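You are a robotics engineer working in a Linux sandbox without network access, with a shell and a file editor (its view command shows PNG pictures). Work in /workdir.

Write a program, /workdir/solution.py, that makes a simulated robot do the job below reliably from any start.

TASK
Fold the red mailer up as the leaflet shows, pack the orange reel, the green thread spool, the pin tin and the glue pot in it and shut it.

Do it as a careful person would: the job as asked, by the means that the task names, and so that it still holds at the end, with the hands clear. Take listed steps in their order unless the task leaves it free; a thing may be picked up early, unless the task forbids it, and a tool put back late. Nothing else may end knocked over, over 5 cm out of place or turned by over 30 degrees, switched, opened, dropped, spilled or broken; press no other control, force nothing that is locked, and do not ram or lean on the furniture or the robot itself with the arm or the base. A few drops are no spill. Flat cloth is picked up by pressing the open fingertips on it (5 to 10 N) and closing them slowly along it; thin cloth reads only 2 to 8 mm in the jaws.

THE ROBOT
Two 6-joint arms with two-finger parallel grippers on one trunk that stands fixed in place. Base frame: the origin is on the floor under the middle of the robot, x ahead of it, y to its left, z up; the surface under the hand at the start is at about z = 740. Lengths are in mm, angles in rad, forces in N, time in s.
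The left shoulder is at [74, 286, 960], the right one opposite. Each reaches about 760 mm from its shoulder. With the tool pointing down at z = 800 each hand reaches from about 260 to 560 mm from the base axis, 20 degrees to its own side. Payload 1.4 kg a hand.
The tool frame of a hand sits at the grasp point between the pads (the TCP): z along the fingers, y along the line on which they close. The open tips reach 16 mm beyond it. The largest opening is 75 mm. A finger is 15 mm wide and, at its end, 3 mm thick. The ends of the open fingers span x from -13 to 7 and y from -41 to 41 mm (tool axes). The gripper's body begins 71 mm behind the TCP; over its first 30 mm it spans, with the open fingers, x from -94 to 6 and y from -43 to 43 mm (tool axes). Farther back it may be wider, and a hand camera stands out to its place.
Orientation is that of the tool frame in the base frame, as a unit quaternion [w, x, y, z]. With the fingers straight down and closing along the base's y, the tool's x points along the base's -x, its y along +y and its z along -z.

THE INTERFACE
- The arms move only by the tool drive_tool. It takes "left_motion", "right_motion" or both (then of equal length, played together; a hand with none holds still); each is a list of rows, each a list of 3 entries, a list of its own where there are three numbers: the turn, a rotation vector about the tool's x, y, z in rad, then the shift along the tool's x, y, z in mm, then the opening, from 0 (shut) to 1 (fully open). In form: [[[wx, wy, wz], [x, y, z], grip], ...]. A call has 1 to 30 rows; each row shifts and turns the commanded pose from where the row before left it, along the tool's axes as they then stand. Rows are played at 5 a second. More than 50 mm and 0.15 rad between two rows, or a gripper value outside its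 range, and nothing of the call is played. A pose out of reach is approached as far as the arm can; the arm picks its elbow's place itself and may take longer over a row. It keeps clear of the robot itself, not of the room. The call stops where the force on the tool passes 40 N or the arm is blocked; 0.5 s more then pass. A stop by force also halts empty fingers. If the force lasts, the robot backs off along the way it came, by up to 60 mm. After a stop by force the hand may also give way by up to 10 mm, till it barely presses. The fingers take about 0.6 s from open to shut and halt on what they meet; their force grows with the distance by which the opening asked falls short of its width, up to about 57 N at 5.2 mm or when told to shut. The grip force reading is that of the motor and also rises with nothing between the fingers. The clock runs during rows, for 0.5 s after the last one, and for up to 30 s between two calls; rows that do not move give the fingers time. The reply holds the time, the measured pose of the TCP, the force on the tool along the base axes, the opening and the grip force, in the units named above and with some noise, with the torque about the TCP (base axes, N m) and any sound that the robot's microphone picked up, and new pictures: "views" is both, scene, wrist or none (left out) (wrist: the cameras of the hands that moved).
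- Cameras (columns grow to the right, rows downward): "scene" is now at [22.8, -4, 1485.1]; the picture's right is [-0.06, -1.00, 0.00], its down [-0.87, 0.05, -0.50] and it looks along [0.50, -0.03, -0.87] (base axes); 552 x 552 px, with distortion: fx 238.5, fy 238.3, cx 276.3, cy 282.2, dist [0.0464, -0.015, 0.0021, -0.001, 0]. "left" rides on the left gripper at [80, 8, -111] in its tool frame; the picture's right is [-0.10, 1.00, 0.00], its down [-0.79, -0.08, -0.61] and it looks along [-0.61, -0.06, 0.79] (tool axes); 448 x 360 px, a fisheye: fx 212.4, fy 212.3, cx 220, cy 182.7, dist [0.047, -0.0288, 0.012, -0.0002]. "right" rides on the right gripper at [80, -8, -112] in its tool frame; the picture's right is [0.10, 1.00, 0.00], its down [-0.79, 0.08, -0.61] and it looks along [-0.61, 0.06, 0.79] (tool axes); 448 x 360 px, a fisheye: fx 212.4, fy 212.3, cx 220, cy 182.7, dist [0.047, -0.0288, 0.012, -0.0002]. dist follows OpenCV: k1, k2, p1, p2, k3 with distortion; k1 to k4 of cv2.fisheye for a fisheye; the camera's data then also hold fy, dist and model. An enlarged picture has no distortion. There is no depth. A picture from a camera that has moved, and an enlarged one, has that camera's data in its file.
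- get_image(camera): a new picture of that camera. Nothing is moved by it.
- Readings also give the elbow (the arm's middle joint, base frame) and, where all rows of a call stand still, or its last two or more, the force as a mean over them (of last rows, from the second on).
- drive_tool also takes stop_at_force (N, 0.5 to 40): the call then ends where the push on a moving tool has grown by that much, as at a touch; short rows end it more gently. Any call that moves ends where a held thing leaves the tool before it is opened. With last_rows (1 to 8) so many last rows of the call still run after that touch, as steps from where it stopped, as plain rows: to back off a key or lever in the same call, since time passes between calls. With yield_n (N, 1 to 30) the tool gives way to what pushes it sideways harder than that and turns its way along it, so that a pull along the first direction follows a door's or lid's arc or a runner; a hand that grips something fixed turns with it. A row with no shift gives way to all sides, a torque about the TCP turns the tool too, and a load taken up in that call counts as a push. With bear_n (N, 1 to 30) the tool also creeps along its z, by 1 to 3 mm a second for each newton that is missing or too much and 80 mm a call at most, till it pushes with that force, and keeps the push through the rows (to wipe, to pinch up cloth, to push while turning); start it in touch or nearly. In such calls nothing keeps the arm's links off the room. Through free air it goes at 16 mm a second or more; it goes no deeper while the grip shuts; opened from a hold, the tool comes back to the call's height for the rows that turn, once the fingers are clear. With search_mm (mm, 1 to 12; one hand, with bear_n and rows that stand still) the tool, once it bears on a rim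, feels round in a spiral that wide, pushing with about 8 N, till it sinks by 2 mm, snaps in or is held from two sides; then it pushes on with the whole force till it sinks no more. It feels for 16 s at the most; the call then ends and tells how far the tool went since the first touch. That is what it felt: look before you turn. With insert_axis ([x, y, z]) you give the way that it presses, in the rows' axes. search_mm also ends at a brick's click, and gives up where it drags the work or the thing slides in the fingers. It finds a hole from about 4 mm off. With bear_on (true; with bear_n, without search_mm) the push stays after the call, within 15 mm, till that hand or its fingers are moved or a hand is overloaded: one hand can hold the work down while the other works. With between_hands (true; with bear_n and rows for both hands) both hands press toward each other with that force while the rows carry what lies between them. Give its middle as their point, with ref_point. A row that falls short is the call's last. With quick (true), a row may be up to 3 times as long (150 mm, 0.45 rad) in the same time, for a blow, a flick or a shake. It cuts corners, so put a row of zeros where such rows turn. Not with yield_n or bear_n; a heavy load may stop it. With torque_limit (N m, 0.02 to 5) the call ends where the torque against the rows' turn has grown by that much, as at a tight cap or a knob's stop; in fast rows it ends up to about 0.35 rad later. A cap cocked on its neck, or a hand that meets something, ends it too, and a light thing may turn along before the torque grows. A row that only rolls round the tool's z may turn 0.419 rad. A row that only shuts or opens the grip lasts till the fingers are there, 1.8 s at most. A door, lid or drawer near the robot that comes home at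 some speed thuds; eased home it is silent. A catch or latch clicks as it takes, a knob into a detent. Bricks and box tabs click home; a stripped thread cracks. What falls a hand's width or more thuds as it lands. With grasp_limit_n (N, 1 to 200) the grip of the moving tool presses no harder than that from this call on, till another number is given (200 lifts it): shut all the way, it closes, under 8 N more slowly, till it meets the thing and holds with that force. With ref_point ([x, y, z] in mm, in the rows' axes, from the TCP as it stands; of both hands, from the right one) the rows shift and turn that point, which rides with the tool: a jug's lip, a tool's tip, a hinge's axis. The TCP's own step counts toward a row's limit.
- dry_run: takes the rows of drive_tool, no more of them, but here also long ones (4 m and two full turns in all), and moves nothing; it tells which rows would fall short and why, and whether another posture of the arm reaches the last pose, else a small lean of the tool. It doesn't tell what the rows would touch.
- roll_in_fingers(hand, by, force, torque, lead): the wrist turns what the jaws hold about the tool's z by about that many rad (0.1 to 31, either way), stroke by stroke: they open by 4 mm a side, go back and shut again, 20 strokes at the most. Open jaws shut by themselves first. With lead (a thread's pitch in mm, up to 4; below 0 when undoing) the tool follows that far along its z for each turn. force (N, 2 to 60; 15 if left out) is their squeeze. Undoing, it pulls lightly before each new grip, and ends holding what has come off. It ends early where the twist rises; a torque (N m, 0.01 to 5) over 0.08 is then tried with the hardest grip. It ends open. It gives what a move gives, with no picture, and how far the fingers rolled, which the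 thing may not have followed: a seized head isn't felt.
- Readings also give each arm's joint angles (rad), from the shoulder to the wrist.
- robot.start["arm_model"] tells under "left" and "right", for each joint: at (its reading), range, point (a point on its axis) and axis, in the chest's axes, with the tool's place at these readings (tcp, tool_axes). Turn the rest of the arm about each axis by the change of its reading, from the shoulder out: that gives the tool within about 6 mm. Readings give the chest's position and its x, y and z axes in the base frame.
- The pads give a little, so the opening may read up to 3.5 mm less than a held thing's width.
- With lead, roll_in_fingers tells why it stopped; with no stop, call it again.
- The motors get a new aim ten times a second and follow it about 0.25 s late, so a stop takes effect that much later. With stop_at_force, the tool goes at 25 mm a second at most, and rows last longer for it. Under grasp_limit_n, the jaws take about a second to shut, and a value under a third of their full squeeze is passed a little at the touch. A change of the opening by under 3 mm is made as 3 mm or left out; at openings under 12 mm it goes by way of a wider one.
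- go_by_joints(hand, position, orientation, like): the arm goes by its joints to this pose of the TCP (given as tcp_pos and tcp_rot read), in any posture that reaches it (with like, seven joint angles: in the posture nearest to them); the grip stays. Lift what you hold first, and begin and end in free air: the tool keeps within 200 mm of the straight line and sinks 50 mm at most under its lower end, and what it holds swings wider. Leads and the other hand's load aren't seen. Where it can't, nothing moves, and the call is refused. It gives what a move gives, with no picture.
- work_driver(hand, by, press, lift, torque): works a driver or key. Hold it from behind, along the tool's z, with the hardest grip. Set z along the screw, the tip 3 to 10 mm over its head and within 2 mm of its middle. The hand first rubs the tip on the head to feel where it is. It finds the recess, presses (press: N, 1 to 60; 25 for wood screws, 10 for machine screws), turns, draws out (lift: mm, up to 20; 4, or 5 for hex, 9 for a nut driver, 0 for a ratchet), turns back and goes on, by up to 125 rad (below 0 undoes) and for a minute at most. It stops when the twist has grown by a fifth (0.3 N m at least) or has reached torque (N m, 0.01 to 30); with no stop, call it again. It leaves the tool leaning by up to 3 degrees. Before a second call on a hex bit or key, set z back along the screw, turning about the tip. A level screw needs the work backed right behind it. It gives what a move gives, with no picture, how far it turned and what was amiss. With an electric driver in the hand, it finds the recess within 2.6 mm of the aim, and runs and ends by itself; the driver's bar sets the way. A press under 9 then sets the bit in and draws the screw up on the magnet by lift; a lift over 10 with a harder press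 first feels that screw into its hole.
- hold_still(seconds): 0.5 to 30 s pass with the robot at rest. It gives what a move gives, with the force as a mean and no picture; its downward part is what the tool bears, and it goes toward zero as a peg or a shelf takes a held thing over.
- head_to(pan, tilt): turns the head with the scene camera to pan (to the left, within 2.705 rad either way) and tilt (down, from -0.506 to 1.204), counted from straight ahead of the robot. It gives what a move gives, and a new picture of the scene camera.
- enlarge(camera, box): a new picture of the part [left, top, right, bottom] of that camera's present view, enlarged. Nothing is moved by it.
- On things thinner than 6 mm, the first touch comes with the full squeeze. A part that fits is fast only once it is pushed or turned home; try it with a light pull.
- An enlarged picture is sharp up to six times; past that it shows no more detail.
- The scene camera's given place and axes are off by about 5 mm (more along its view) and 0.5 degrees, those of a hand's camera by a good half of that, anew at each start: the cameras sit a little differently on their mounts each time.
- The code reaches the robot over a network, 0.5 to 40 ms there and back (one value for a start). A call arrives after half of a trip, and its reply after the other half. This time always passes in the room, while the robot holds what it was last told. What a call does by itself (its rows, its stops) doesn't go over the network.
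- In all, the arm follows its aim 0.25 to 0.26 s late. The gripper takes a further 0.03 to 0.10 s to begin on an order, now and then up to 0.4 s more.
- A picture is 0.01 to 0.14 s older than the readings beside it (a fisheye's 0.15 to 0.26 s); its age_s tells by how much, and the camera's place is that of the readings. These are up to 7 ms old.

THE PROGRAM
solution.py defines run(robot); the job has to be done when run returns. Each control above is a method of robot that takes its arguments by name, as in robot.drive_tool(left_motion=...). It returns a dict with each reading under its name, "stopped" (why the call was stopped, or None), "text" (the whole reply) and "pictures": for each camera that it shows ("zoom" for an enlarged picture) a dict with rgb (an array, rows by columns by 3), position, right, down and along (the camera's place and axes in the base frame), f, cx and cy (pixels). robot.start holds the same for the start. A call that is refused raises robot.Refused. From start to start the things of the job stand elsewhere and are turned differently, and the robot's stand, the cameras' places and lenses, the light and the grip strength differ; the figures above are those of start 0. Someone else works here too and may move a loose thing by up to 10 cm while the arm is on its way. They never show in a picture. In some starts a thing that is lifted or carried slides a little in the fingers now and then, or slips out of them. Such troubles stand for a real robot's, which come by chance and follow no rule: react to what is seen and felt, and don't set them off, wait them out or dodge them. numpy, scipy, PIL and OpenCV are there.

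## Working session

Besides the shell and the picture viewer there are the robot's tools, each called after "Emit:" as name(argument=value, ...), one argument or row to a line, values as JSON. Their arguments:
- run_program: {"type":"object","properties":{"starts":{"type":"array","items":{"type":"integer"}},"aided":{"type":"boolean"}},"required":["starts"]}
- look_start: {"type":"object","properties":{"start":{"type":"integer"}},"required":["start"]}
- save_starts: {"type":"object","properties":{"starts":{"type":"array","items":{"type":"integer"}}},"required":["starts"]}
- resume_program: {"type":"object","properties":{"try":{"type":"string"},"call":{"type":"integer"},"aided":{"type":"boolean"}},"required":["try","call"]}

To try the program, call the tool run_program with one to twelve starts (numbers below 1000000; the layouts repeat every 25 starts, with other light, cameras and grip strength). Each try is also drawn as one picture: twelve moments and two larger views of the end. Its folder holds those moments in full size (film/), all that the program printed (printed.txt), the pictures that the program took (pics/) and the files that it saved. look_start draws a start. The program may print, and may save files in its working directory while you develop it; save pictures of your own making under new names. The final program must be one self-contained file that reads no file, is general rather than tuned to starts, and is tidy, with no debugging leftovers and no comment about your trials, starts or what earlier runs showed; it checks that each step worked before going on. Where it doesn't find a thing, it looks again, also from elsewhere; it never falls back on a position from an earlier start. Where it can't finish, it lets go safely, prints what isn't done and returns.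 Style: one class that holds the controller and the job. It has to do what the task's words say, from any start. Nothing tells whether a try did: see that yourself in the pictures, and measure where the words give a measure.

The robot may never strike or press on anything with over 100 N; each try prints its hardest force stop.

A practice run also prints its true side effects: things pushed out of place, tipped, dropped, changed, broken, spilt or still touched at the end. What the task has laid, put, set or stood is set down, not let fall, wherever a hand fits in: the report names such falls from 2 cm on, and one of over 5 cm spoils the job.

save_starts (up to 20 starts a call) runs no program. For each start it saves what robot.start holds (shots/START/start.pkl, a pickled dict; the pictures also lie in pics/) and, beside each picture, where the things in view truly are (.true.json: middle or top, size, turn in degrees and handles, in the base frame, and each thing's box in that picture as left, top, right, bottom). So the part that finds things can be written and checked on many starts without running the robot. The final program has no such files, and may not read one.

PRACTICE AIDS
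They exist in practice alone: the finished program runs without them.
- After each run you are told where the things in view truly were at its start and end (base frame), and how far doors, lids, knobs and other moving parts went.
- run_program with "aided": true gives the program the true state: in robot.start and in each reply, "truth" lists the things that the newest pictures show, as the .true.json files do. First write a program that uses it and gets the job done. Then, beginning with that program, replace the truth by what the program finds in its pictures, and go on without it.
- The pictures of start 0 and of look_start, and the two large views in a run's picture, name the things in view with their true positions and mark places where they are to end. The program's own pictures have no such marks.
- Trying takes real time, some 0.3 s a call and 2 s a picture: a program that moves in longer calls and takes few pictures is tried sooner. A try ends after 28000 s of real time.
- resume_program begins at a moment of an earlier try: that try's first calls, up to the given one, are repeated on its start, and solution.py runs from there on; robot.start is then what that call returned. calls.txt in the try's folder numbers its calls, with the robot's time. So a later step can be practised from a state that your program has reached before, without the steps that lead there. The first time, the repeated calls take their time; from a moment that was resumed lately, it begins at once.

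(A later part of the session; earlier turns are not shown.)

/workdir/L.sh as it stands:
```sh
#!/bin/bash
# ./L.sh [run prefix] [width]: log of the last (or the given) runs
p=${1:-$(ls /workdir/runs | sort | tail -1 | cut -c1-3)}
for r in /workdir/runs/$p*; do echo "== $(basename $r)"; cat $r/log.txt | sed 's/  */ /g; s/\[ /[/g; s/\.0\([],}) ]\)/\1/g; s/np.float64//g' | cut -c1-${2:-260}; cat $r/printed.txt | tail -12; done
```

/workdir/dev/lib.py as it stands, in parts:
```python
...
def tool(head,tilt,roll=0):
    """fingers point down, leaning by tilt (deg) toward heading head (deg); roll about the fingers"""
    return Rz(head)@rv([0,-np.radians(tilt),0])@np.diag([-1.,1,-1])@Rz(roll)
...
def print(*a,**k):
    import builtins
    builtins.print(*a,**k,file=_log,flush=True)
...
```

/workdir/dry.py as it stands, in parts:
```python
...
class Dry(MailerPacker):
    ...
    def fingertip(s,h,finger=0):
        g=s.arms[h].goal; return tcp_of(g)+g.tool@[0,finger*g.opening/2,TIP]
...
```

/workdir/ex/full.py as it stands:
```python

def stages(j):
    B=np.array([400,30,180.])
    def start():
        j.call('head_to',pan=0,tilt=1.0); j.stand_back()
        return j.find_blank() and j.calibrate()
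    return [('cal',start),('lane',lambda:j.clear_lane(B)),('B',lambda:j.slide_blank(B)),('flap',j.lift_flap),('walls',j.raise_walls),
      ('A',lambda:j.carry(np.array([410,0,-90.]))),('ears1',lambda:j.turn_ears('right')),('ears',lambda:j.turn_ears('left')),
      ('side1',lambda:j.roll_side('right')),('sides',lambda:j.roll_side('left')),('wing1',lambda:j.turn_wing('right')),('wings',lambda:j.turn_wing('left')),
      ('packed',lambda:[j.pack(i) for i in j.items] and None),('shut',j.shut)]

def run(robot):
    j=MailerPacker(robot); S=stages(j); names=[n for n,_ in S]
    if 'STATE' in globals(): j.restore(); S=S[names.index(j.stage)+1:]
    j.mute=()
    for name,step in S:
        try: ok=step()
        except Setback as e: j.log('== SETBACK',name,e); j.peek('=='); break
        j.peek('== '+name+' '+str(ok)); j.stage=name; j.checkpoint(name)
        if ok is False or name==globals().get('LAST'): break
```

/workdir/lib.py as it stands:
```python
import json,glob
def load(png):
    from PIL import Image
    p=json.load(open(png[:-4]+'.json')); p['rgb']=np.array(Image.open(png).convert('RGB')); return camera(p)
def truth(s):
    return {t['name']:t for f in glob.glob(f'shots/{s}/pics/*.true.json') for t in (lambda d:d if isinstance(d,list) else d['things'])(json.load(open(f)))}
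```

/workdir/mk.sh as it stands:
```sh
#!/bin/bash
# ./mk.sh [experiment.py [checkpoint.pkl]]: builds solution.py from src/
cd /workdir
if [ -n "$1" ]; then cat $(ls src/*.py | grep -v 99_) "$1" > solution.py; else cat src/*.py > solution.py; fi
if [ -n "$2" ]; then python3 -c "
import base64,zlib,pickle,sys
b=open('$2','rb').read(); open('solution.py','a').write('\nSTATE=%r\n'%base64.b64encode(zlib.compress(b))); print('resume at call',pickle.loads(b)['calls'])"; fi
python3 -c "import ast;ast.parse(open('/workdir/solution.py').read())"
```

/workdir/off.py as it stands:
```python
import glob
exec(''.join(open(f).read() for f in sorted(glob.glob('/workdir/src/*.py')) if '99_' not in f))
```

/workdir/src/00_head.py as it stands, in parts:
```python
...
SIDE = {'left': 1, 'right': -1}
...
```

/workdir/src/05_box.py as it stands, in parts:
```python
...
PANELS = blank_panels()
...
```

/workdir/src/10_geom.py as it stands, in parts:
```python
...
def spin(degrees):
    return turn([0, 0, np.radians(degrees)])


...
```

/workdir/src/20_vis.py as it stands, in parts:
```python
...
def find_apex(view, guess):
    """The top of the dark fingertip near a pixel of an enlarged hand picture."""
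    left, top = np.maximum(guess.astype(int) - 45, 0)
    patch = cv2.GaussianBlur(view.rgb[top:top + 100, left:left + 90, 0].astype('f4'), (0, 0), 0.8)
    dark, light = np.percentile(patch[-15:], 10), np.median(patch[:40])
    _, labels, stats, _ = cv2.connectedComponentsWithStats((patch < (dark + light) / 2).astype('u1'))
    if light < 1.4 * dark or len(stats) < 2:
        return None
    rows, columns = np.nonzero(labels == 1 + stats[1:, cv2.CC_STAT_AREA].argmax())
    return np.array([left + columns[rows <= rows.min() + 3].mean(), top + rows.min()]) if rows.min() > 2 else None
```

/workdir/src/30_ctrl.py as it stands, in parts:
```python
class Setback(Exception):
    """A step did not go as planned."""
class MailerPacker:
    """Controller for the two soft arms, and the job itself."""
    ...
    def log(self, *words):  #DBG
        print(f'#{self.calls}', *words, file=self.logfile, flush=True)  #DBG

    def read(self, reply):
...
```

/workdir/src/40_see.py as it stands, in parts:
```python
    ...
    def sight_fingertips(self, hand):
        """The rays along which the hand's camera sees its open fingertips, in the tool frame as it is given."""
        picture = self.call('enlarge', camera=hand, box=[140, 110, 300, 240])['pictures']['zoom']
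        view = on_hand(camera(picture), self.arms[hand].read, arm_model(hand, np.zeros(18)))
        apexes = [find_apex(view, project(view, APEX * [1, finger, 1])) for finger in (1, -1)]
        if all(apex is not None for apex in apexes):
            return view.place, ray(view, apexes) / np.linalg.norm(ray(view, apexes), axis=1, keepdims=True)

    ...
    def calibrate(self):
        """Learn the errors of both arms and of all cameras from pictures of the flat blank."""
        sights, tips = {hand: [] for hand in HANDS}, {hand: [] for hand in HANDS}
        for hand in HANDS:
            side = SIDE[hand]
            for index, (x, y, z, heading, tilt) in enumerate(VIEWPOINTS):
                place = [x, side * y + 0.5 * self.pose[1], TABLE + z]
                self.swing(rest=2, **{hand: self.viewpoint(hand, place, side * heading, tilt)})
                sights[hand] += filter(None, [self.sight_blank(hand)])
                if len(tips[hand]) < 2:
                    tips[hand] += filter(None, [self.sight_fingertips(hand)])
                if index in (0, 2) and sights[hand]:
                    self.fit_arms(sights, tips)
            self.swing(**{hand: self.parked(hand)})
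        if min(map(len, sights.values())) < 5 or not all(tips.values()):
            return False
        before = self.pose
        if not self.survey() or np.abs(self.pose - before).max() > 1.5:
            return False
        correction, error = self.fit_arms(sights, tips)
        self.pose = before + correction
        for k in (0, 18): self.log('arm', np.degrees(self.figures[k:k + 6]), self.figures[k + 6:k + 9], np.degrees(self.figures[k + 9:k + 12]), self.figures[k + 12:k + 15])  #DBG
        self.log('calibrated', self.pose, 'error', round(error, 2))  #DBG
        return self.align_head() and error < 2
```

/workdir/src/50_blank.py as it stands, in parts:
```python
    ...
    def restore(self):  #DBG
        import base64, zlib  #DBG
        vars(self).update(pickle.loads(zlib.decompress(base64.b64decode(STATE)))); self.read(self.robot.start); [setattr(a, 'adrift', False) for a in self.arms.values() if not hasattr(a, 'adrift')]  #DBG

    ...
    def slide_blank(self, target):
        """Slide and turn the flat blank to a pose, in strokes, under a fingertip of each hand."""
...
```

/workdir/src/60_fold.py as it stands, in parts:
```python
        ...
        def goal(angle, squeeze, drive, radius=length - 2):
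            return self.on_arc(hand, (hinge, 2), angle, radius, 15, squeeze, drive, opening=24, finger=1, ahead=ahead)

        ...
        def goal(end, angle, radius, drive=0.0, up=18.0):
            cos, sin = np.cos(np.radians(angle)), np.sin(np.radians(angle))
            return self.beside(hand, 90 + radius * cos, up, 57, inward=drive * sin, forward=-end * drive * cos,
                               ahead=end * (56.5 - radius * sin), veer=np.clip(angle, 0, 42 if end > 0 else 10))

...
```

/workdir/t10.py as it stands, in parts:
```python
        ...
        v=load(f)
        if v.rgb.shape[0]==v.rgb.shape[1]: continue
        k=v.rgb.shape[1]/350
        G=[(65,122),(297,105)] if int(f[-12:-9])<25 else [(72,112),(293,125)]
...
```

```bash
cd /workdir; python3 -c "
from PIL import Image
print(Image.open('runs/067_start1/pics/011_zoom.png').size)"; sed -i "s/if v.rgb.shape\[0\]==v.rgb.shape\[1\]: continue/if v.place[2]>1300: continue/; s/k=v.rgb.shape\[1\]\/350/k=np.array(v.rgb.shape[1::-1])\/[350,285]/" t10.py; python3 t10.py
```

```text
(448, 448)
1 011 (448, 448) [[[77.5, 186.0], [377.8, 162.0]], [[77.4, 186.0], [378.0, 162.0]]]
1 014 (448, 448) [[[41.2, 153.0], [377.9, 162.0]], [[76.5, 186.0], [378.2, 162.0]]]
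1 034 (448, 448) [[[88.5, 172.0], [377.6, 194.0]], [[88.5, 172.0], [377.7, 194.0]]]
1 038 (448, 448) [[[88.4, 172.0], [377.2, 194.0]], [[88.6, 172.0], [377.2, 194.0]]]
10 011 (448, 448) [[[73.2, 186.0], [362.8, 160.0]], [[73.1, 186.0], [362.9, 160.0]]]
10 014 (448, 448) [[[42.3, 174.0], [362.8, 161.0]], [[42.3, 174.0], [362.8, 161.0]]]
10 034 (448, 448) [[[79.1, 175.0], [371.8, 201.0]], [[79.2, 175.0], [371.9, 201.0]]]
10 038 (448, 448) [[[78.9, 174.0], [371.8, 201.0]], [[79.1, 174.0], [371.9, 201.0]]]
17 010 (448, 448) [[[84.4, 189.0], [366.0, 165.0]], [[84.3, 189.0], [366.2, 165.0]]]
17 013 (448, 448) [[[84.4, 189.0], [366.1, 165.0]], [[84.3, 189.0], [366.2, 165.0]]]
17 033 (448, 448) [[[74.7, 169.0], [378.1, 196.0]], [[75.1, 170.0], [378.2, 196.0]]]
17 037 (448, 448) [[[74.7, 169.0], [377.9, 195.0]], [[74.5, 169.0], [377.8, 196.0]]]
3 011 (448, 448) [[[102.4, 187.0], [381.7, 162.0]], [[102.3, 187.0], [381.7, 162.0]]]
3 014 (448, 448) [[[102.4, 187.0], [381.7, 162.0]], [[102.3, 187.0], [381.5, 162.0]]]
3 034 (448, 448) [[[76.3, 167.0], [358.4, 191.0]], [[76.3, 167.0], [358.4, 191.0]]]
3 038 (448, 448) [[[76.7, 167.0], [358.4, 191.0]], [[76.3, 167.0], [358.7, 191.0]]]
```

```bash
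cd /workdir; python3 - <<'E'
import glob
from PIL import Image
fs=[sorted(glob.glob(f'/workdir/runs/067_start{s}/pics/*_zoom.png'))[k] for s,k in ((17,-1),(3,-1),(10,-1))]
W=Image.new('RGB',(1350,450))
for i,f in enumerate(fs): W.paste(Image.open(f).convert('RGB').resize((450,450)).point(lambda v:int(255*(v/255)**.7)),(i*450,0))
W.save('/workdir/pics/m1.png')
E
cat > t11.py <<'E'
exec(open('dry.py').read())
import pickle
for s in (17,3):
    ck=pickle.load(open(f'runs/067_start{s}/ck_lane.pkl','rb'))
    j=Dry(ck['pose']); j.table_edge=ck['table_edge']; j.skip=tuple(PANELS)+('table',)
    old=j.move
    def mv(step=20,rest=1,**w):
        if step==8:
            for h in w: print(h,[(g.point[:2].round().tolist(),round(np.degrees(np.arccos(-g.tool[2,2]))),g.push[:2].round().tolist()) for g in w[h][::3]])
        old(step,rest,**w)
    j.move=mv; print(j.slide_blank(np.array([400,30,180.])))
E
python3 t11.py
```

```text
left [([372.0, -39.0], 20, [2.0, 5.0]), ([411.0, 30.0], 20, [3.0, 4.0]), ([453.0, 79.0], 20, [4.0, 4.0])]
right [([449.0, -211.0], 20, [-3.0, 5.0]), ([419.0, -158.0], 20, [-2.0, 5.0]), ([393.0, -99.0], 20, [-2.0, 5.0])]
left [([387.0, 18.0], 20, [2.0, 5.0]), ([408.0, 76.0], 20, [2.0, 5.0]), ([430.0, 120.0], 20, [3.0, 5.0])]
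right [([465.0, -155.0], 20, [-4.0, 3.0]), ([418.0, -114.0], 20, [-4.0, 4.0]), ([370.0, -60.0], 20, [-3.0, 4.0])]
True
left [([471.0, 72.0], 20, [-5.0, 2.0]), ([385.0, 97.0], 20, [-5.0, 1.0]), ([308.0, 101.0], 20, [-5.0, -0.0])]
right [([417.0, -136.0], 20, [-3.0, 4.0]), ([405.0, -116.0], 20, [-2.0, 5.0]), ([400.0, -94.0], 20, [-1.0, 5.0])]
left [([461.0, 50.0], 20, [-4.0, 3.0]), ([407.0, 91.0], 20, [-5.0, 3.0]), ([355.0, 120.0], 20, [-5.0, 2.0])]
right [([394.0, -147.0], 20, [3.0, 4.0]), ([411.0, -118.0], 20, [2.0, 5.0]), ([430.0, -75.0], 20, [2.0, 5.0])]
True
```

View /workdir/pics/m1.png

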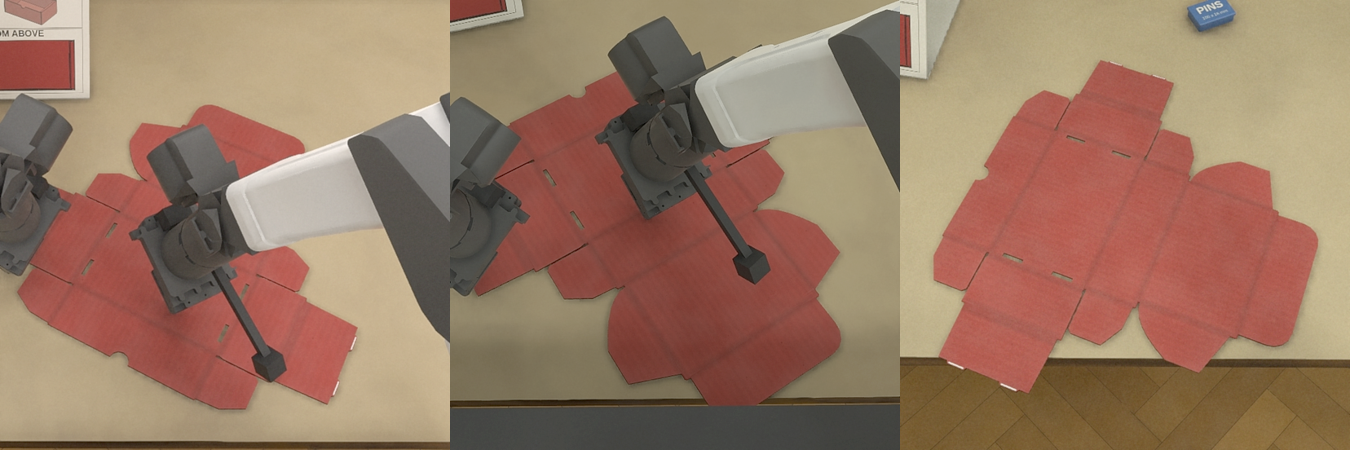

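```bash
cd /workdir; python3 - <<'E'
p='/workdir/src/20_vis.py'; s=open(p).read()
s=s.replace("""    dark, light = np.percentile(patch[-15:], 10), np.median(patch[:40])
    _, labels, stats, _ = cv2.connectedComponentsWithStats((patch < (dark + light) / 2).astype('u1'))
""","""    dark, light = np.percentile(patch[-15:], 10), np.percentile(patch[:40], 15)
    finger = cv2.morphologyEx((patch < (dark + light) / 2).astype('u1'), cv2.MORPH_OPEN,
                              cv2.getStructuringElement(cv2.MORPH_ELLIPSE, (5, 5)))
    _, labels, stats, _ = cv2.connectedComponentsWithStats(finger)
""")
open(p,'w').write(s)
p='/workdir/src/40_see.py'; s=open(p).read()
s=s.replace("""            side = SIDE[hand]
            for index, (x, y, z""","""            side, earlier = SIDE[hand], []
            for index, (x, y, z""")
s=s.replace("""                if len(tips[hand]) < 2:
                    tips[hand] += filter(None, [self.sight_fingertips(hand)])
""","""                for seen in [] if tips[hand] else filter(None, [self.sight_fingertips(hand)]):
                    tips[hand] = [tip for other in earlier if np.abs(seen[1] - other[1]).max() < 0.004
                                  for tip in (seen, other)]
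                    earlier.append(seen)
""")
open(p,'w').write(s)
E
sed -i 's/if ok is False or/if (ok is not None and not ok) or/' ex/full.py
cat > ex/p1.py <<'E'

def run(robot):
    j=MailerPacker(robot); j.restore()
    old=j.move
    def mv(step=20,rest=1,**w):
        if step!=8: return old(step,rest,**w)
        for k in range(7):
            old(step,rest,**{h:w[h][k] for h in w})
            m=j.truth['red mailer']; B=spin(m['yaw']).T
            for h in w:
                a=j.arms[h]; p=j.fingertip(h); j.log(h[0],'on card',B@(p-m['centre']),'lag',p-a.goal.point,'push',a.goal.push,'F',a.force,m['centre'][:2],m['yaw'])
        raise Setback('end')
    j.move=mv
    try: j.slide_blank(np.array([400,30,180.]))
    except Setback as e: j.log('SETBACK',e)
E
./mk.sh ex/p1.py runs/067_start17/ck_lane.pkl
```

```text
resume at call 105
```

Emit:
resume_program(
  try="067_start17",
  call=106,
  aided=true,
)

```text
start 17: the program ran to its end; ended at 152 s after 1 calls; force stops 0; side effects: none; picture: runs/068_start17/film.png
truly, at the start (base frame, mm): red mailer middle [452.0, -166.0, 741.0], turned -95.0 degrees; orange reel middle [600.0, 36.0, 748.0], turned -41.0 degrees; red mailer inside top [456.0, -166.0, 743.0], turned -95.0 degrees; green thread spool middle [654.0, 167.0, 753.0], turned -153.0 degrees; pin tin middle [576.0, -361.0, 748.0], turned -97.0 degrees; glue pot middle [476.0, -450.0, 753.0], turned -54.0 degrees; red mailer right inner wall middle [437.0, -353.0, 741.0], turned to 0.0 degrees (shut 90.0, open 0.0); red mailer right front ear middle [358.0, -273.0, 741.0], turned to -0.0 degrees (shut 90.0, open 0.0); red mailer right wall top middle [439.0, -321.0, 741.0], turned to 0.0 degrees (shut 90.0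, open 0.0); red mailer right outer wall middle [442.0, -288.0, 741.0], turned to -0.0 degrees (shut 90.0, open 0.0)
truly, at the end (base frame, mm): red mailer middle [452.0, -166.0, 741.0], turned -95.0 degrees; orange reel middle [514.0, 365.0, 748.0], turned 50.0 degrees; red mailer inside top [456.0, -166.0, 743.0], turned -95.0 degrees; green thread spool middle [410.0, 343.0, 753.0], turned -67.0 degrees; pin tin middle [386.0, -503.0, 748.0], turned -87.0 degrees; glue pot middle [476.0, -450.0, 753.0], turned -54.0 degrees; red mailer left front ear middle [376.0, -44.0, 741.0], turned to -0.0 degrees (shut 90.0, open 0.0); red mailer front wall middle [366.0, -159.0, 741.0], turned to 0.0 degrees (shut 90.0, open 0.0); red mailer left outer wall middle [461.0, -43.0, 741.0], turned to -0.0 degrees (shut 90.0, open 0.0); red mailer left wall top middle [464.0, -10.0, 741.0], turned to 0.0 degrees (shut 90.0, open 0.0); red mailer left inner wall middle [467.0, 22.0, 741.0], turned to 0.0 degrees (shut 90.0, open 0.0); red mailer left back ear middle [545.0, -58.0, 741.0], turned to 0.0 degrees (shut 90.0, open 0.0); red mailer right front ear middle [358.0, -273.0, 741.0], turned to -0.0 degrees (shut 90.0, open 0.0); red mailer back wall middle [538.0, -172.0, 741.0], turned to -0.0 degrees (shut 90.0, open 0.0); red mailer right outer wall middle [442.0, -288.0, 741.0], turned to -0.0 degrees (shut 90.0, open 0.0); red mailer right wall top middle [439.0, -321.0, 741.0], turned to 0.0 degrees (shut 90.0, open 0.0)
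truly, parts that move: red mailer right inner wall turns from 90 (shut) to 0 (open) degrees: 0 at the start, 0 to 0 on the way, 0 at the end; red mailer right front ear turns from 90 (shut) to 0 (open) degrees: -0 at the start, -0 to -0 on the way, -0 at the end; red mailer right wall top turns from 90 (shut) to 0 (open) degrees: 0 at the start, 0 to 0 on the way, 0 at the end; red mailer right outer wall turns from 90 (shut) to 0 (open) degrees: -0 at the start, -0 to -0 on the way, -0 at the end; red mailer right back ear turns from 90 (shut) to 0 (open) degrees: 0 at the start, 0 to 0 on the way, 0 at the end; red mailer front wall turns from 90 (shut) to 0 (open) degrees: 0 at the start, 0 to 0 on the way, 0 at the end; red mailer right lid wing turns from 90 (shut) to 0 (open) degrees: 0 at the start, 0 to 0 on the way, 0 at the end; red mailer left inner wall turns from 90 (shut) to 0 (open) degrees: 0 at the start, 0 to 0 on the way, 0 at the end
```

```bash
cd /workdir; ./L.sh "" 150
```

```text
== 068_start17
#106 !! left hand out of reach, approached as far as the arm can: row 8 (row 8: the arm would meet the robot's body; short by 10 mm and 0.035 rad)
#106 SETBACK a hand fell short of its way
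```

Emit:
resume_program(
  try="067_start17",
  call=105,
  aided=true,
)

```text
start 17: the program ran to its end; ended at 165 s after 10 calls; force stops 0; side effects: kit box is still touched; picture: runs/069_start17/film.png
truly, at the start (base frame, mm): red mailer middle [452.0, -166.0, 741.0], turned -95.0 degrees; orange reel middle [600.0, 36.0, 748.0], turned -41.0 degrees; red mailer inside top [456.0, -166.0, 743.0], turned -95.0 degrees; green thread spool middle [654.0, 167.0, 753.0], turned -153.0 degrees; pin tin middle [576.0, -361.0, 748.0], turned -97.0 degrees; glue pot middle [476.0, -450.0, 753.0], turned -54.0 degrees; red mailer right inner wall middle [437.0, -353.0, 741.0], turned to 0.0 degrees (shut 90.0, open 0.0); red mailer right front ear middle [358.0, -273.0, 741.0], turned to -0.0 degrees (shut 90.0, open 0.0); red mailer right wall top middle [439.0, -321.0, 741.0], turned to 0.0 degrees (shut 90.0, open 0.0); red mailer right outer wall middle [442.0, -288.0, 741.0], turned to -0.0 degrees (shut 90.0, open 0.0)
truly, at the end (base frame, mm): red mailer middle [430.0, -86.0, 741.0], turned -122.0 degrees; orange reel middle [514.0, 365.0, 748.0], turned 50.0 degrees; red mailer inside top [434.0, -88.0, 743.0], turned -122.0 degrees; green thread spool middle [410.0, 343.0, 753.0], turned -67.0 degrees; pin tin middle [386.0, -503.0, 748.0], turned -87.0 degrees; glue pot middle [476.0, -450.0, 753.0], turned -54.0 degrees; red mailer left front ear middle [418.0, 56.0, 742.0], turned to 0.0 degrees (shut 90.0, open 0.0); red mailer front wall middle [357.0, -41.0, 742.0], turned to 0.1 degrees (shut 90.0, open 0.0); red mailer left wall top middle [512.0, 47.0, 742.0], turned to 0.0 degrees (shut 90.0, open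 0.0); red mailer left outer wall middle [495.0, 19.0, 742.0], turned to 0.0 degrees (shut 90.0, open 0.0); red mailer left inner wall middle [529.0, 74.0, 742.0], turned to 0.0 degrees (shut 90.0, open 0.0); red mailer right front ear middle [298.0, -139.0, 742.0], turned to 0.1 degrees (shut 90.0, open 0.0); red mailer right outer wall middle [366.0, -191.0, 742.0], turned to 0.0 degrees (shut 90.0, open 0.0); red mailer back wall middle [504.0, -131.0, 742.0], turned to -0.0 degrees (shut 90.0, open 0.0); red mailer right wall top middle [349.0, -219.0, 742.0], turned to 0.0 degrees (shut 90.0, open 0.0); red mailer right back ear middle [442.0, -228.0, 742.0], turned to 0.0 degrees (shut 90.0, open 0.0)
truly, parts that move: red mailer right inner wall turns from 90 (shut) to 0 (open) degrees: 0 at the start, 0 to 0 on the way, 0 at the end; red mailer right front ear turns from 90 (shut) to 0 (open) degrees: -0 at the start, -0 to 0.1 on the way, 0.1 at the end; red mailer right wall top turns from 90 (shut) to 0 (open) degrees: 0 at the start, 0 to 0 on the way, 0 at the end; red mailer right outer wall turns from 90 (shut) to 0 (open) degrees: -0 at the start, -0 to 0.1 on the way, 0 at the end; red mailer right back ear turns from 90 (shut) to 0 (open) degrees: 0 at the start, 0 to 0 on the way, 0 at the end; red mailer front wall turns from 90 (shut) to 0 (open) degrees: 0 at the start, 0 to 0.1 on the way, 0.1 at the end; red mailer right lid wing turns from 90 (shut) to 0 (open) degrees: 0 at the start, 0 to 0 on the way, 0 at the end; red mailer left inner wall turns from 90 (shut) to 0 (open) degrees: 0 at the start, 0 to 0 on the way, 0 at the end
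```

```bash
cd /workdir; ./L.sh "" 150
```

```text
== 069_start17
#109 l on card [-121.8 -91.4 1.8] lag [-0.6 2.5 -0.2] push [2.3 4.9 -7. ] F [-4.1 -3. 11.5] [452, -166] -95.0
#109 r on card [42.2 -2.9 3.3] lag [-3.2 3.1 1.3] push [-2.7 4.7 -7. ] F [5.1 -4. 15.2] [452, -166] -95.0
#110 l on card [-128.6 -86.8 1.3] lag [1.7 6.6 -0.7] push [2.5 4.8 -7. ] F [2.1 -9. 7.7] [449, -149] -100.0
#110 r on card [38.5 -7.5 3. ] lag [-3.8 8.2 1. ] push [-2.7 4.7 -7. ] F [6.5 -3.9 7.5] [449, -149] -100.0
#111 l on card [-132.1 -85.3 1.9] lag [3.2 8.2 -0.1] push [2.8 4.7 -7. ] F [0.5 -8.8 7.2] [446, -133] -106.0
#111 r on card [35.5 -11.6 3.6] lag [-3.9 12. 1.6] push [-2.5 4.8 -7. ] F [7. -1.3 5.9] [446, -133] -106.0
#112 l on card [-136.4 -83. 1.7] lag [4.3 10.3 -0.3] push [3.1 4.5 -7. ] F [1. -6.1 5.2] [441, -117] -112.0
#112 r on card [33.3 -15.1 4. ] lag [-4.9 15.2 2. ] push [-2.4 4.9 -7. ] F [5.5 0.6 6.1] [441, -117] -112.0
#113 l on card [-142.5 -82.1 2.2] lag [7.4 15.5 0.2] push [3.4 4.2 -7. ] F [2.4 -6. 5.3] [435, -100] -119.0
#113 r on card [33.5 -17.9 4.2] lag [-7.1 17.8 2.2] push [-2.3 4.9 -7. ] F [4.6 -0.2 2.3] [435, -100] -119.0
#114 l on card [-153.7 -80.1 -1.4] lag [4.3 14.6 -2.4] push [3.7 4. -7. ] F [-9.2 -0.2 7.6] [433, -93] -121.0
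#114 r on card [23.8 -37.7 3.6] lag [-13. 24.8 2.6] push [-2.2 5. -7. ] F [-3.9 -2.2 1.2] [433, -93] -121.0
#115 l on card [-150.8 -75.5 -0.2] lag [-7.4 2.5 -2.2] push [3.8 3.8 -7. ] F [-10.9 -1.3 8.3] [430, -86] -122.0
#115 r on card [20.6 -39.8 4.9] lag [-7.7 16.2 2.9] push [-2.1 5. -7. ] F [-2.9 -6.2 8.7] [430, -86] -122.0
#115 SETBACK end
```

```bash
cd /workdir && ls && wc -l src/* && cat mk.sh && cat ex/full.py && cat src/00_head* src/05_box* src/10_geom*
```

```text
L.sh
S.sh
dev
dry.py
ex
geo.py
lib.py
mk.sh
mont.py
off.py
pics
runs
shots
solution.py
src
start0
t.py
t10.py
t11.py
t2.py
t3.py
t4.py
t5.py
t6.py
t7.py
t8.py
t9.py
   39 src/00_head.py
   49 src/05_box.py
  124 src/10_geom.py
  174 src/20_vis.py
   51 src/25_find.py
  194 src/30_ctrl.py
  164 src/40_see.py
   92 src/50_blank.py
  266 src/60_fold.py
  222 src/70_items.py
   88 src/80_shut.py
 1463 total
#!/bin/bash
# ./mk.sh [experiment.py [checkpoint.pkl]]: builds solution.py from src/
cd /workdir
if [ -n "$1" ]; then cat $(ls src/*.py | grep -v 99_) "$1" > solution.py; else cat src/*.py > solution.py; fi
if [ -n "$2" ]; then python3 -c "
import base64,zlib,pickle,sys
b=open('$2','rb').read(); open('solution.py','a').write('\nSTATE=%r\n'%base64.b64encode(zlib.compress(b))); print('resume at call',pickle.loads(b)['calls'])"; fi
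python3 -c "import ast;ast.parse(open('/workdir/solution.py').read())"

def stages(j):
    B=np.array([400,30,180.])
    def start():
        j.call('head_to',pan=0,tilt=1.0); j.stand_back()
        return j.find_blank() and j.calibrate()
    return [('cal',start),('lane',lambda:j.clear_lane(B)),('B',lambda:j.slide_blank(B)),('flap',j.lift_flap),('walls',j.raise_walls),
      ('A',lambda:j.carry(np.array([410,0,-90.]))),('ears1',lambda:j.turn_ears('right')),('ears',lambda:j.turn_ears('left')),
      ('side1',lambda:j.roll_side('right')),('sides',lambda:j.roll_side('left')),('wing1',lambda:j.turn_wing('right')),('wings',lambda:j.turn_wing('left')),
      ('packed',lambda:[j.pack(i) for i in j.items] and None),('shut',j.shut)]

def run(robot):
    j=MailerPacker(robot); S=stages(j); names=[n for n,_ in S]
    if 'STATE' in globals(): j.restore(); S=S[names.index(j.stage)+1:]
    j.mute=()
    for name,step in S:
        try: ok=step()
        except Setback as e: j.log('== SETBACK',name,e); j.peek('=='); break
        j.peek('== '+name+' '+str(ok)); j.stage=name; j.checkpoint(name)
        if (ok is not None and not ok) or name==globals().get('LAST'): break
"""Fold the red mailer, pack the four things in it and shut it.

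Lengths are in mm, forces in N and angles in degrees, but for joint angles (rad).
The box frame lies on the table under the middle of the mailer's floor: y points to the lid, z up.
"""
import re
from itertools import takewhile
from types import SimpleNamespace

import cv2
import numpy as np
from scipy.optimize import least_squares
from scipy.spatial.transform import Rotation
import pickle, json  #DBG
np.set_printoptions(precision=1, suppress=True, linewidth=200)  #DBG

TABLE = 740.0
HANDS = ('left', 'right')
SIDE = {'left': 1, 'right': -1}
OTHER = {'left': 'right', 'right': 'left'}
TIP = 16.0
OPEN = 75.0

# The arm: joint ranges, and how its soft joints differ from their commands and their readings.
JOINT_MIN = np.array([-2.583, -1.536, 0.035, -1.536, 0.035, -2.059])
JOINT_MAX = np.array([3.019, 2.059, 3.054, 1.536, 3.107, 2.059])
STIFFNESS = np.array([80.0, 80.0, 80.0, 10.0, 10.0, 10.0])
FRICTION = np.array([4.5, 5.0, 16.0, 21.0, 17.5, 13.5]) / 1000
LOAD_FRICTION = np.array([0.0, 2.3, 0.0, 0.0, 0.0, 0.0]) / 1000
DROOP = np.array([0.0, 3.0, 4.0, -1.0, 0.0, 0.0]) / 1000
BACKLASH = np.radians([0.16, 0.1, 0.05, 0.2, 0.2, 0.23])
FLEX = np.radians([0.0, 0.04, 0.07, 0.05, 0.0, 0.0])
# How far off each calibrated figure may be: joint zeros, the arm's seat (shift, turn), the camera's mount (shift, turn).
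ARM_SPREAD = np.r_[np.radians([0.6, 0.8, 0.6, 3, 2.5, 2.5]), [3] * 3, [0.006] * 3, [4] * 3, [0.005] * 3]
NEUTRAL = np.array([0.0, 0.6, 1.5, 1.04, 1.57, 0.0])
CAMERA = np.array([80.0, 0.0, -111.0])
TRUNK_CORNER = np.array([185.0, 0.0, 875.0])
APEX = np.array([5.0, 39.4, TIP])

CARD = 3.0


def mirrored(half):
    return half + [(-x, y) for x, y in half[::-1] if x]


def blank_panels():
    """The panels of the flat blank, each with its parent, the foot of its hinge and its outline."""
    flap = [(76.5, 225.2), (76.5, 260), (74.1, 269), (67.5, 275.6), (58.5, 278)]
    panels = {'floor': (None, None, mirrored([(93.3, -56.5), (93.3, 56.5)])),
              'front': ('floor', (0, -56.5), mirrored([(0, -104), (7.8, -107), (11, -115), (90, -115), (90, -56.5)])),
              'back': ('floor', (0, 56.5), mirrored([(90, 56.5), (90, 115.8)])),
              'lid': ('back', (0, 115.8), mirrored([(82, 115.8), (82, 225.2)])),
              'flap': ('lid', (0, 225.2), mirrored(flap))}
    ear = [(90, 59), (140, 59), (142.5, 62.5), (142.5, 97), (118, 111.5), (90, 113)]
    wing = [(82, 116), (100, 124), (116, 140), (126, 156), (132, 167), (132, 201), (82, 219)]
    for side in (1, -1):
        for name, parent, hinge, outline in (
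                ('front ear', 'front', 89.9, [(x, -y) for x, y in ear[::-1]]),
                ('back ear', 'back', 89.9, ear),
                ('wing', 'lid', 82, wing),
                ('outer', 'floor', 93.3, [(93.3, -57.7), (152.2, -57.7), (152.2, 57.7), (93.3, 57.7)]),
                ('top', ('outer', side), 152.2, [(152.2, -54), (159, -54), (159, 54), (152.2, 54)]),
                ('inner', ('top', side), 159, [(159, -53.7), (217, -51), (217, 51), (159, 53.7)])):
            panels[name, side] = parent, (side * hinge, 0), [(side * x, y) for x, y in outline[::side]]
    return {name: (parent, hinge, np.array(outline, float)) for name, (parent, hinge, outline) in panels.items()}


PANELS = blank_panels()
FLAT = {name: 0.0 for name in PANELS if name != 'floor'}
EARS = [(ear, side) for ear in ('front ear', 'back ear') for side in (1, -1)]

# Places (x, y toward the hand's side, height) and leans (heading toward that side, tilt) to calibrate from.
VIEWPOINTS = [(360, 200, 150, 0, 0), (400, 240, 90, -90, 18), (330, 150, 100, -40, 30), (440, 130, 90, 0, 22),
              (300, 70, 110, -90, 5), (390, 110, 80, -90, 38), (290, 240, 90, 20, 12), (380, 60, 130, -50, 15)]


# What is to be packed, in this order. Each has a size, and a least and a most warmth, yellowness and lightness.
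# The hand holds it with this tilt and its tips that far past the middle, lowers it into the box at entry (out, ahead)
# and sets it down at spot; then it is shoved sideways till it is stowed that far out.
ITEMS = [dict(name='pin tin', size=(56, 38, 17), least=(-1, -1.5, -1.5), most=(-0.12, -0.33, 1),
              tilt=33, past=17, entry=(8, -24), spot=(16, -24), stowed=43),
         dict(name='orange reel', size=(54, 54, 16), least=(0.13, 0.08, -1.2), most=(0.8, 1.5, 1),
              tilt=44, past=5, entry=(16, 20), spot=(-14, 26), stowed=-44),
         dict(name='glue pot', size=(44, 44, 26), least=(-0.2, -0.32, -0.7), most=(0.06, -0.075, 2),
              tilt=44, past=5, entry=(-20, 22), spot=(-20, 29), stowed=-48),
         dict(name='green thread spool', size=(34, 34, 26), least=(-1.5, -0.12, -1.6), most=(-0.2, 0.6, 1),
              tilt=33, past=4, entry=(21, -14), spot=(21, -14), stowed=21)]

def turn(vector):
    """Rotation matrix of a rotation vector (rad)."""
    return cv2.Rodrigues(np.asarray(vector, float))[0]


def spin(degrees):
    return turn([0, 0, np.radians(degrees)])


def between(first, second):
    """Rotation vector that takes one frame to another, in the first one's axes."""
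    return Rotation.from_matrix(first.T @ second).as_rotvec()


def wrap(degrees):
    return (degrees + 180) % 360 - 180


def pointing(heading, tilt, roll=0.0):
    """Tool frame whose fingers point down, lean by tilt toward heading and are rolled about themselves."""
    return spin(heading) @ turn([0, -np.radians(tilt), 0]) @ np.diag([-1.0, 1.0, -1.0]) @ spin(roll)


def chain(hand, q):
    """TCP, tool frame, and a point and the axis of each joint."""
    side = SIDE[hand]
    frame = turn([0, 0, -side * q[0]])
    across = frame[:, 1]
    points = [np.array([60.0, 300.0 * side, 960.0])]
    points.append(points[0] + 20 * frame[:, 0])
    for pitch, link in ((q[1], [0, 0, 264]), (q[2] - np.pi / 2, [245, 0, 60]), (q[3], [74, 0, 0])):
        frame = frame @ turn([0, pitch, 0])
        points.append(points[-1] + frame @ link)
    points.append(points[-1])
    swing = side * frame[:, 2]
    frame = frame @ turn([0, 0, side * (q[4] - np.pi / 2)]) @ turn([-side * q[5], 0, 0])
    tool = np.column_stack([-frame[:, 2], frame[:, 1], frame[:, 0]])
    axes = np.array([[0, 0, -side], across, across, across, swing, -side * tool[:, 2]])
    return points[-1] + tool @ [44, 0, 166.3], tool, np.array(points), axes


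def joints_for(hand, tcp, tool):
    """Joint angles for a tool pose, and by how much (rad) they keep within their ranges."""
    side = SIDE[hand]
    wrist = tcp - tool @ [44, 0, 166.3] - [60, 300 * side, 960]
    azimuth = np.arctan2(wrist[1], wrist[0])
    local = turn([0, 0, -azimuth]) @ tool
    pitch = np.arctan2(-local[2, 2], local[0, 2])
    swing = np.arcsin(np.clip(local[1, 2], -1, 1))
    across = (turn([0, pitch, 0]) @ turn([0, 0, swing])).T @ local[:, 1]
    out = np.hypot(wrist[0], wrist[1]) - 20 - 74 * np.cos(pitch)
    up = wrist[2] + 74 * np.sin(pitch)
    upper, fore, span = 264.0, np.hypot(245, 60), np.hypot(out, up)
    cosine = (span ** 2 - upper ** 2 - fore ** 2) / (2 * upper * fore)
    bend = np.arccos(np.clip(cosine, -1, 1))
    shoulder = np.arctan2(out, up) - np.arctan2(fore * np.sin(bend), upper + fore * np.cos(bend))
    elbow = bend + np.arctan2(60, 245)
    q = np.array([-side * azimuth, shoulder, elbow, pitch - shoulder - elbow + np.pi / 2,
                  np.pi / 2 + side * swing, -side * np.arctan2(across[2], across[1])])
    off_trunk = (tcp + tool @ CAMERA - TRUNK_CORNER)[[0, 2]].max()
    margin = min((q - JOINT_MIN).min(), (JOINT_MAX - q).min(), 2 * (0.95 - cosine), off_trunk / 200)
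    return np.clip(q, JOINT_MIN + 0.01, JOINT_MAX - 0.01), margin


def torques(hand, q, push=np.zeros(3)):
    """Joint torques (N m) of the arm's own weight, and of a push of the fingertips."""
    tcp, tool, points, axes = chain(hand, q)
    masses = (((points[1] + points[2]) / 2, 1.4, 2), ((points[2] + points[3]) / 2, 1.0, 3),
              (points[4], 0.85, 4), (tcp + tool @ [-44, 0, -90], 0.7, 6))
    weight = np.zeros(6)
    for centre, mass, carriers in masses:
        weight[:carriers] += (np.cross(centre - points, [0, 0, -9.81 * mass]) * axes).sum(1)[:carriers]
    return weight / 1000, (np.cross(tcp + TIP * tool[:, 2] - points, push) * axes).sum(1) / 1000


def arm_model(hand, figures):
    """How an arm truly differs from its readings. The readings are about right at the neutral posture."""
    seat, shoulder = turn(figures[9:12]), np.array([60.0, 300.0 * SIDE[hand], 960.0])
    neutral = seat @ (chain(hand, NEUTRAL + figures[:6] + FLEX * torques(hand, NEUTRAL)[0])[0] - shoulder)
    return SimpleNamespace(zero=figures[:6], seat=seat, mount_shift=figures[12:15], mount_turn=turn(figures[15:]),
                           shift=chain(hand, NEUTRAL)[0] + figures[6:9] - neutral - seat @ shoulder)


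def true_pose(hand, model, q, way, weight):
    """TCP and tool frame for read joint angles, after the joints last moved the given way."""
    tcp, tool = chain(hand, q + model.zero + FLEX * weight - BACKLASH * way)[:2]
    return model.seat @ tcp + model.shift, model.seat @ tool


def on_hand(view, pose, model):
    """A hand camera's view, with the camera where it truly sits in the tool frame."""
    tcp, tool = pose
    return placed(view, tool.T @ (view.place - tcp) + model.mount_shift, model.mount_turn @ tool.T @ view.axes)


def stop(point, tool, opening=OPEN, push=(0, 0, 0), finger=0):
    """A waypoint: the place of the tips' middle (finger 0) or of the inner edge of one tip (+1, -1)."""
    return SimpleNamespace(point=np.asarray(point, float), tool=tool, opening=float(opening),
                           push=np.asarray(push, float), finger=finger)


def tcp_of(goal):
    return goal.point - goal.tool @ [0, goal.finger * goal.opening / 2, TIP]


def blend(first, second, share):
    start = tcp_of(first) + first.tool @ [0, second.finger * first.opening / 2, TIP]
    return stop(start + share * (second.point - start), first.tool @ turn(share * between(first.tool, second.tool)),
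                first.opening + share * (second.opening - first.opening),
                first.push + share * (second.push - first.push), second.finger)


def panel_frames(pose, folds):
    """For each panel, the turn and shift that take it from the flat blank to its place in the base frame."""
    frames = {'floor': (spin(pose[2]), np.array([pose[0], pose[1], TABLE]))}
    for name, (parent, hinge, _) in PANELS.items():
        if parent:
            fold = turn(np.radians(folds[name]) * np.sign([hinge[1], -hinge[0], 0]))
            axes, origin = frames[parent]
            pivot = np.array([*hinge, CARD / 2])
            frames[name] = axes @ fold, origin + axes @ (pivot - fold @ pivot)
    return frames
```

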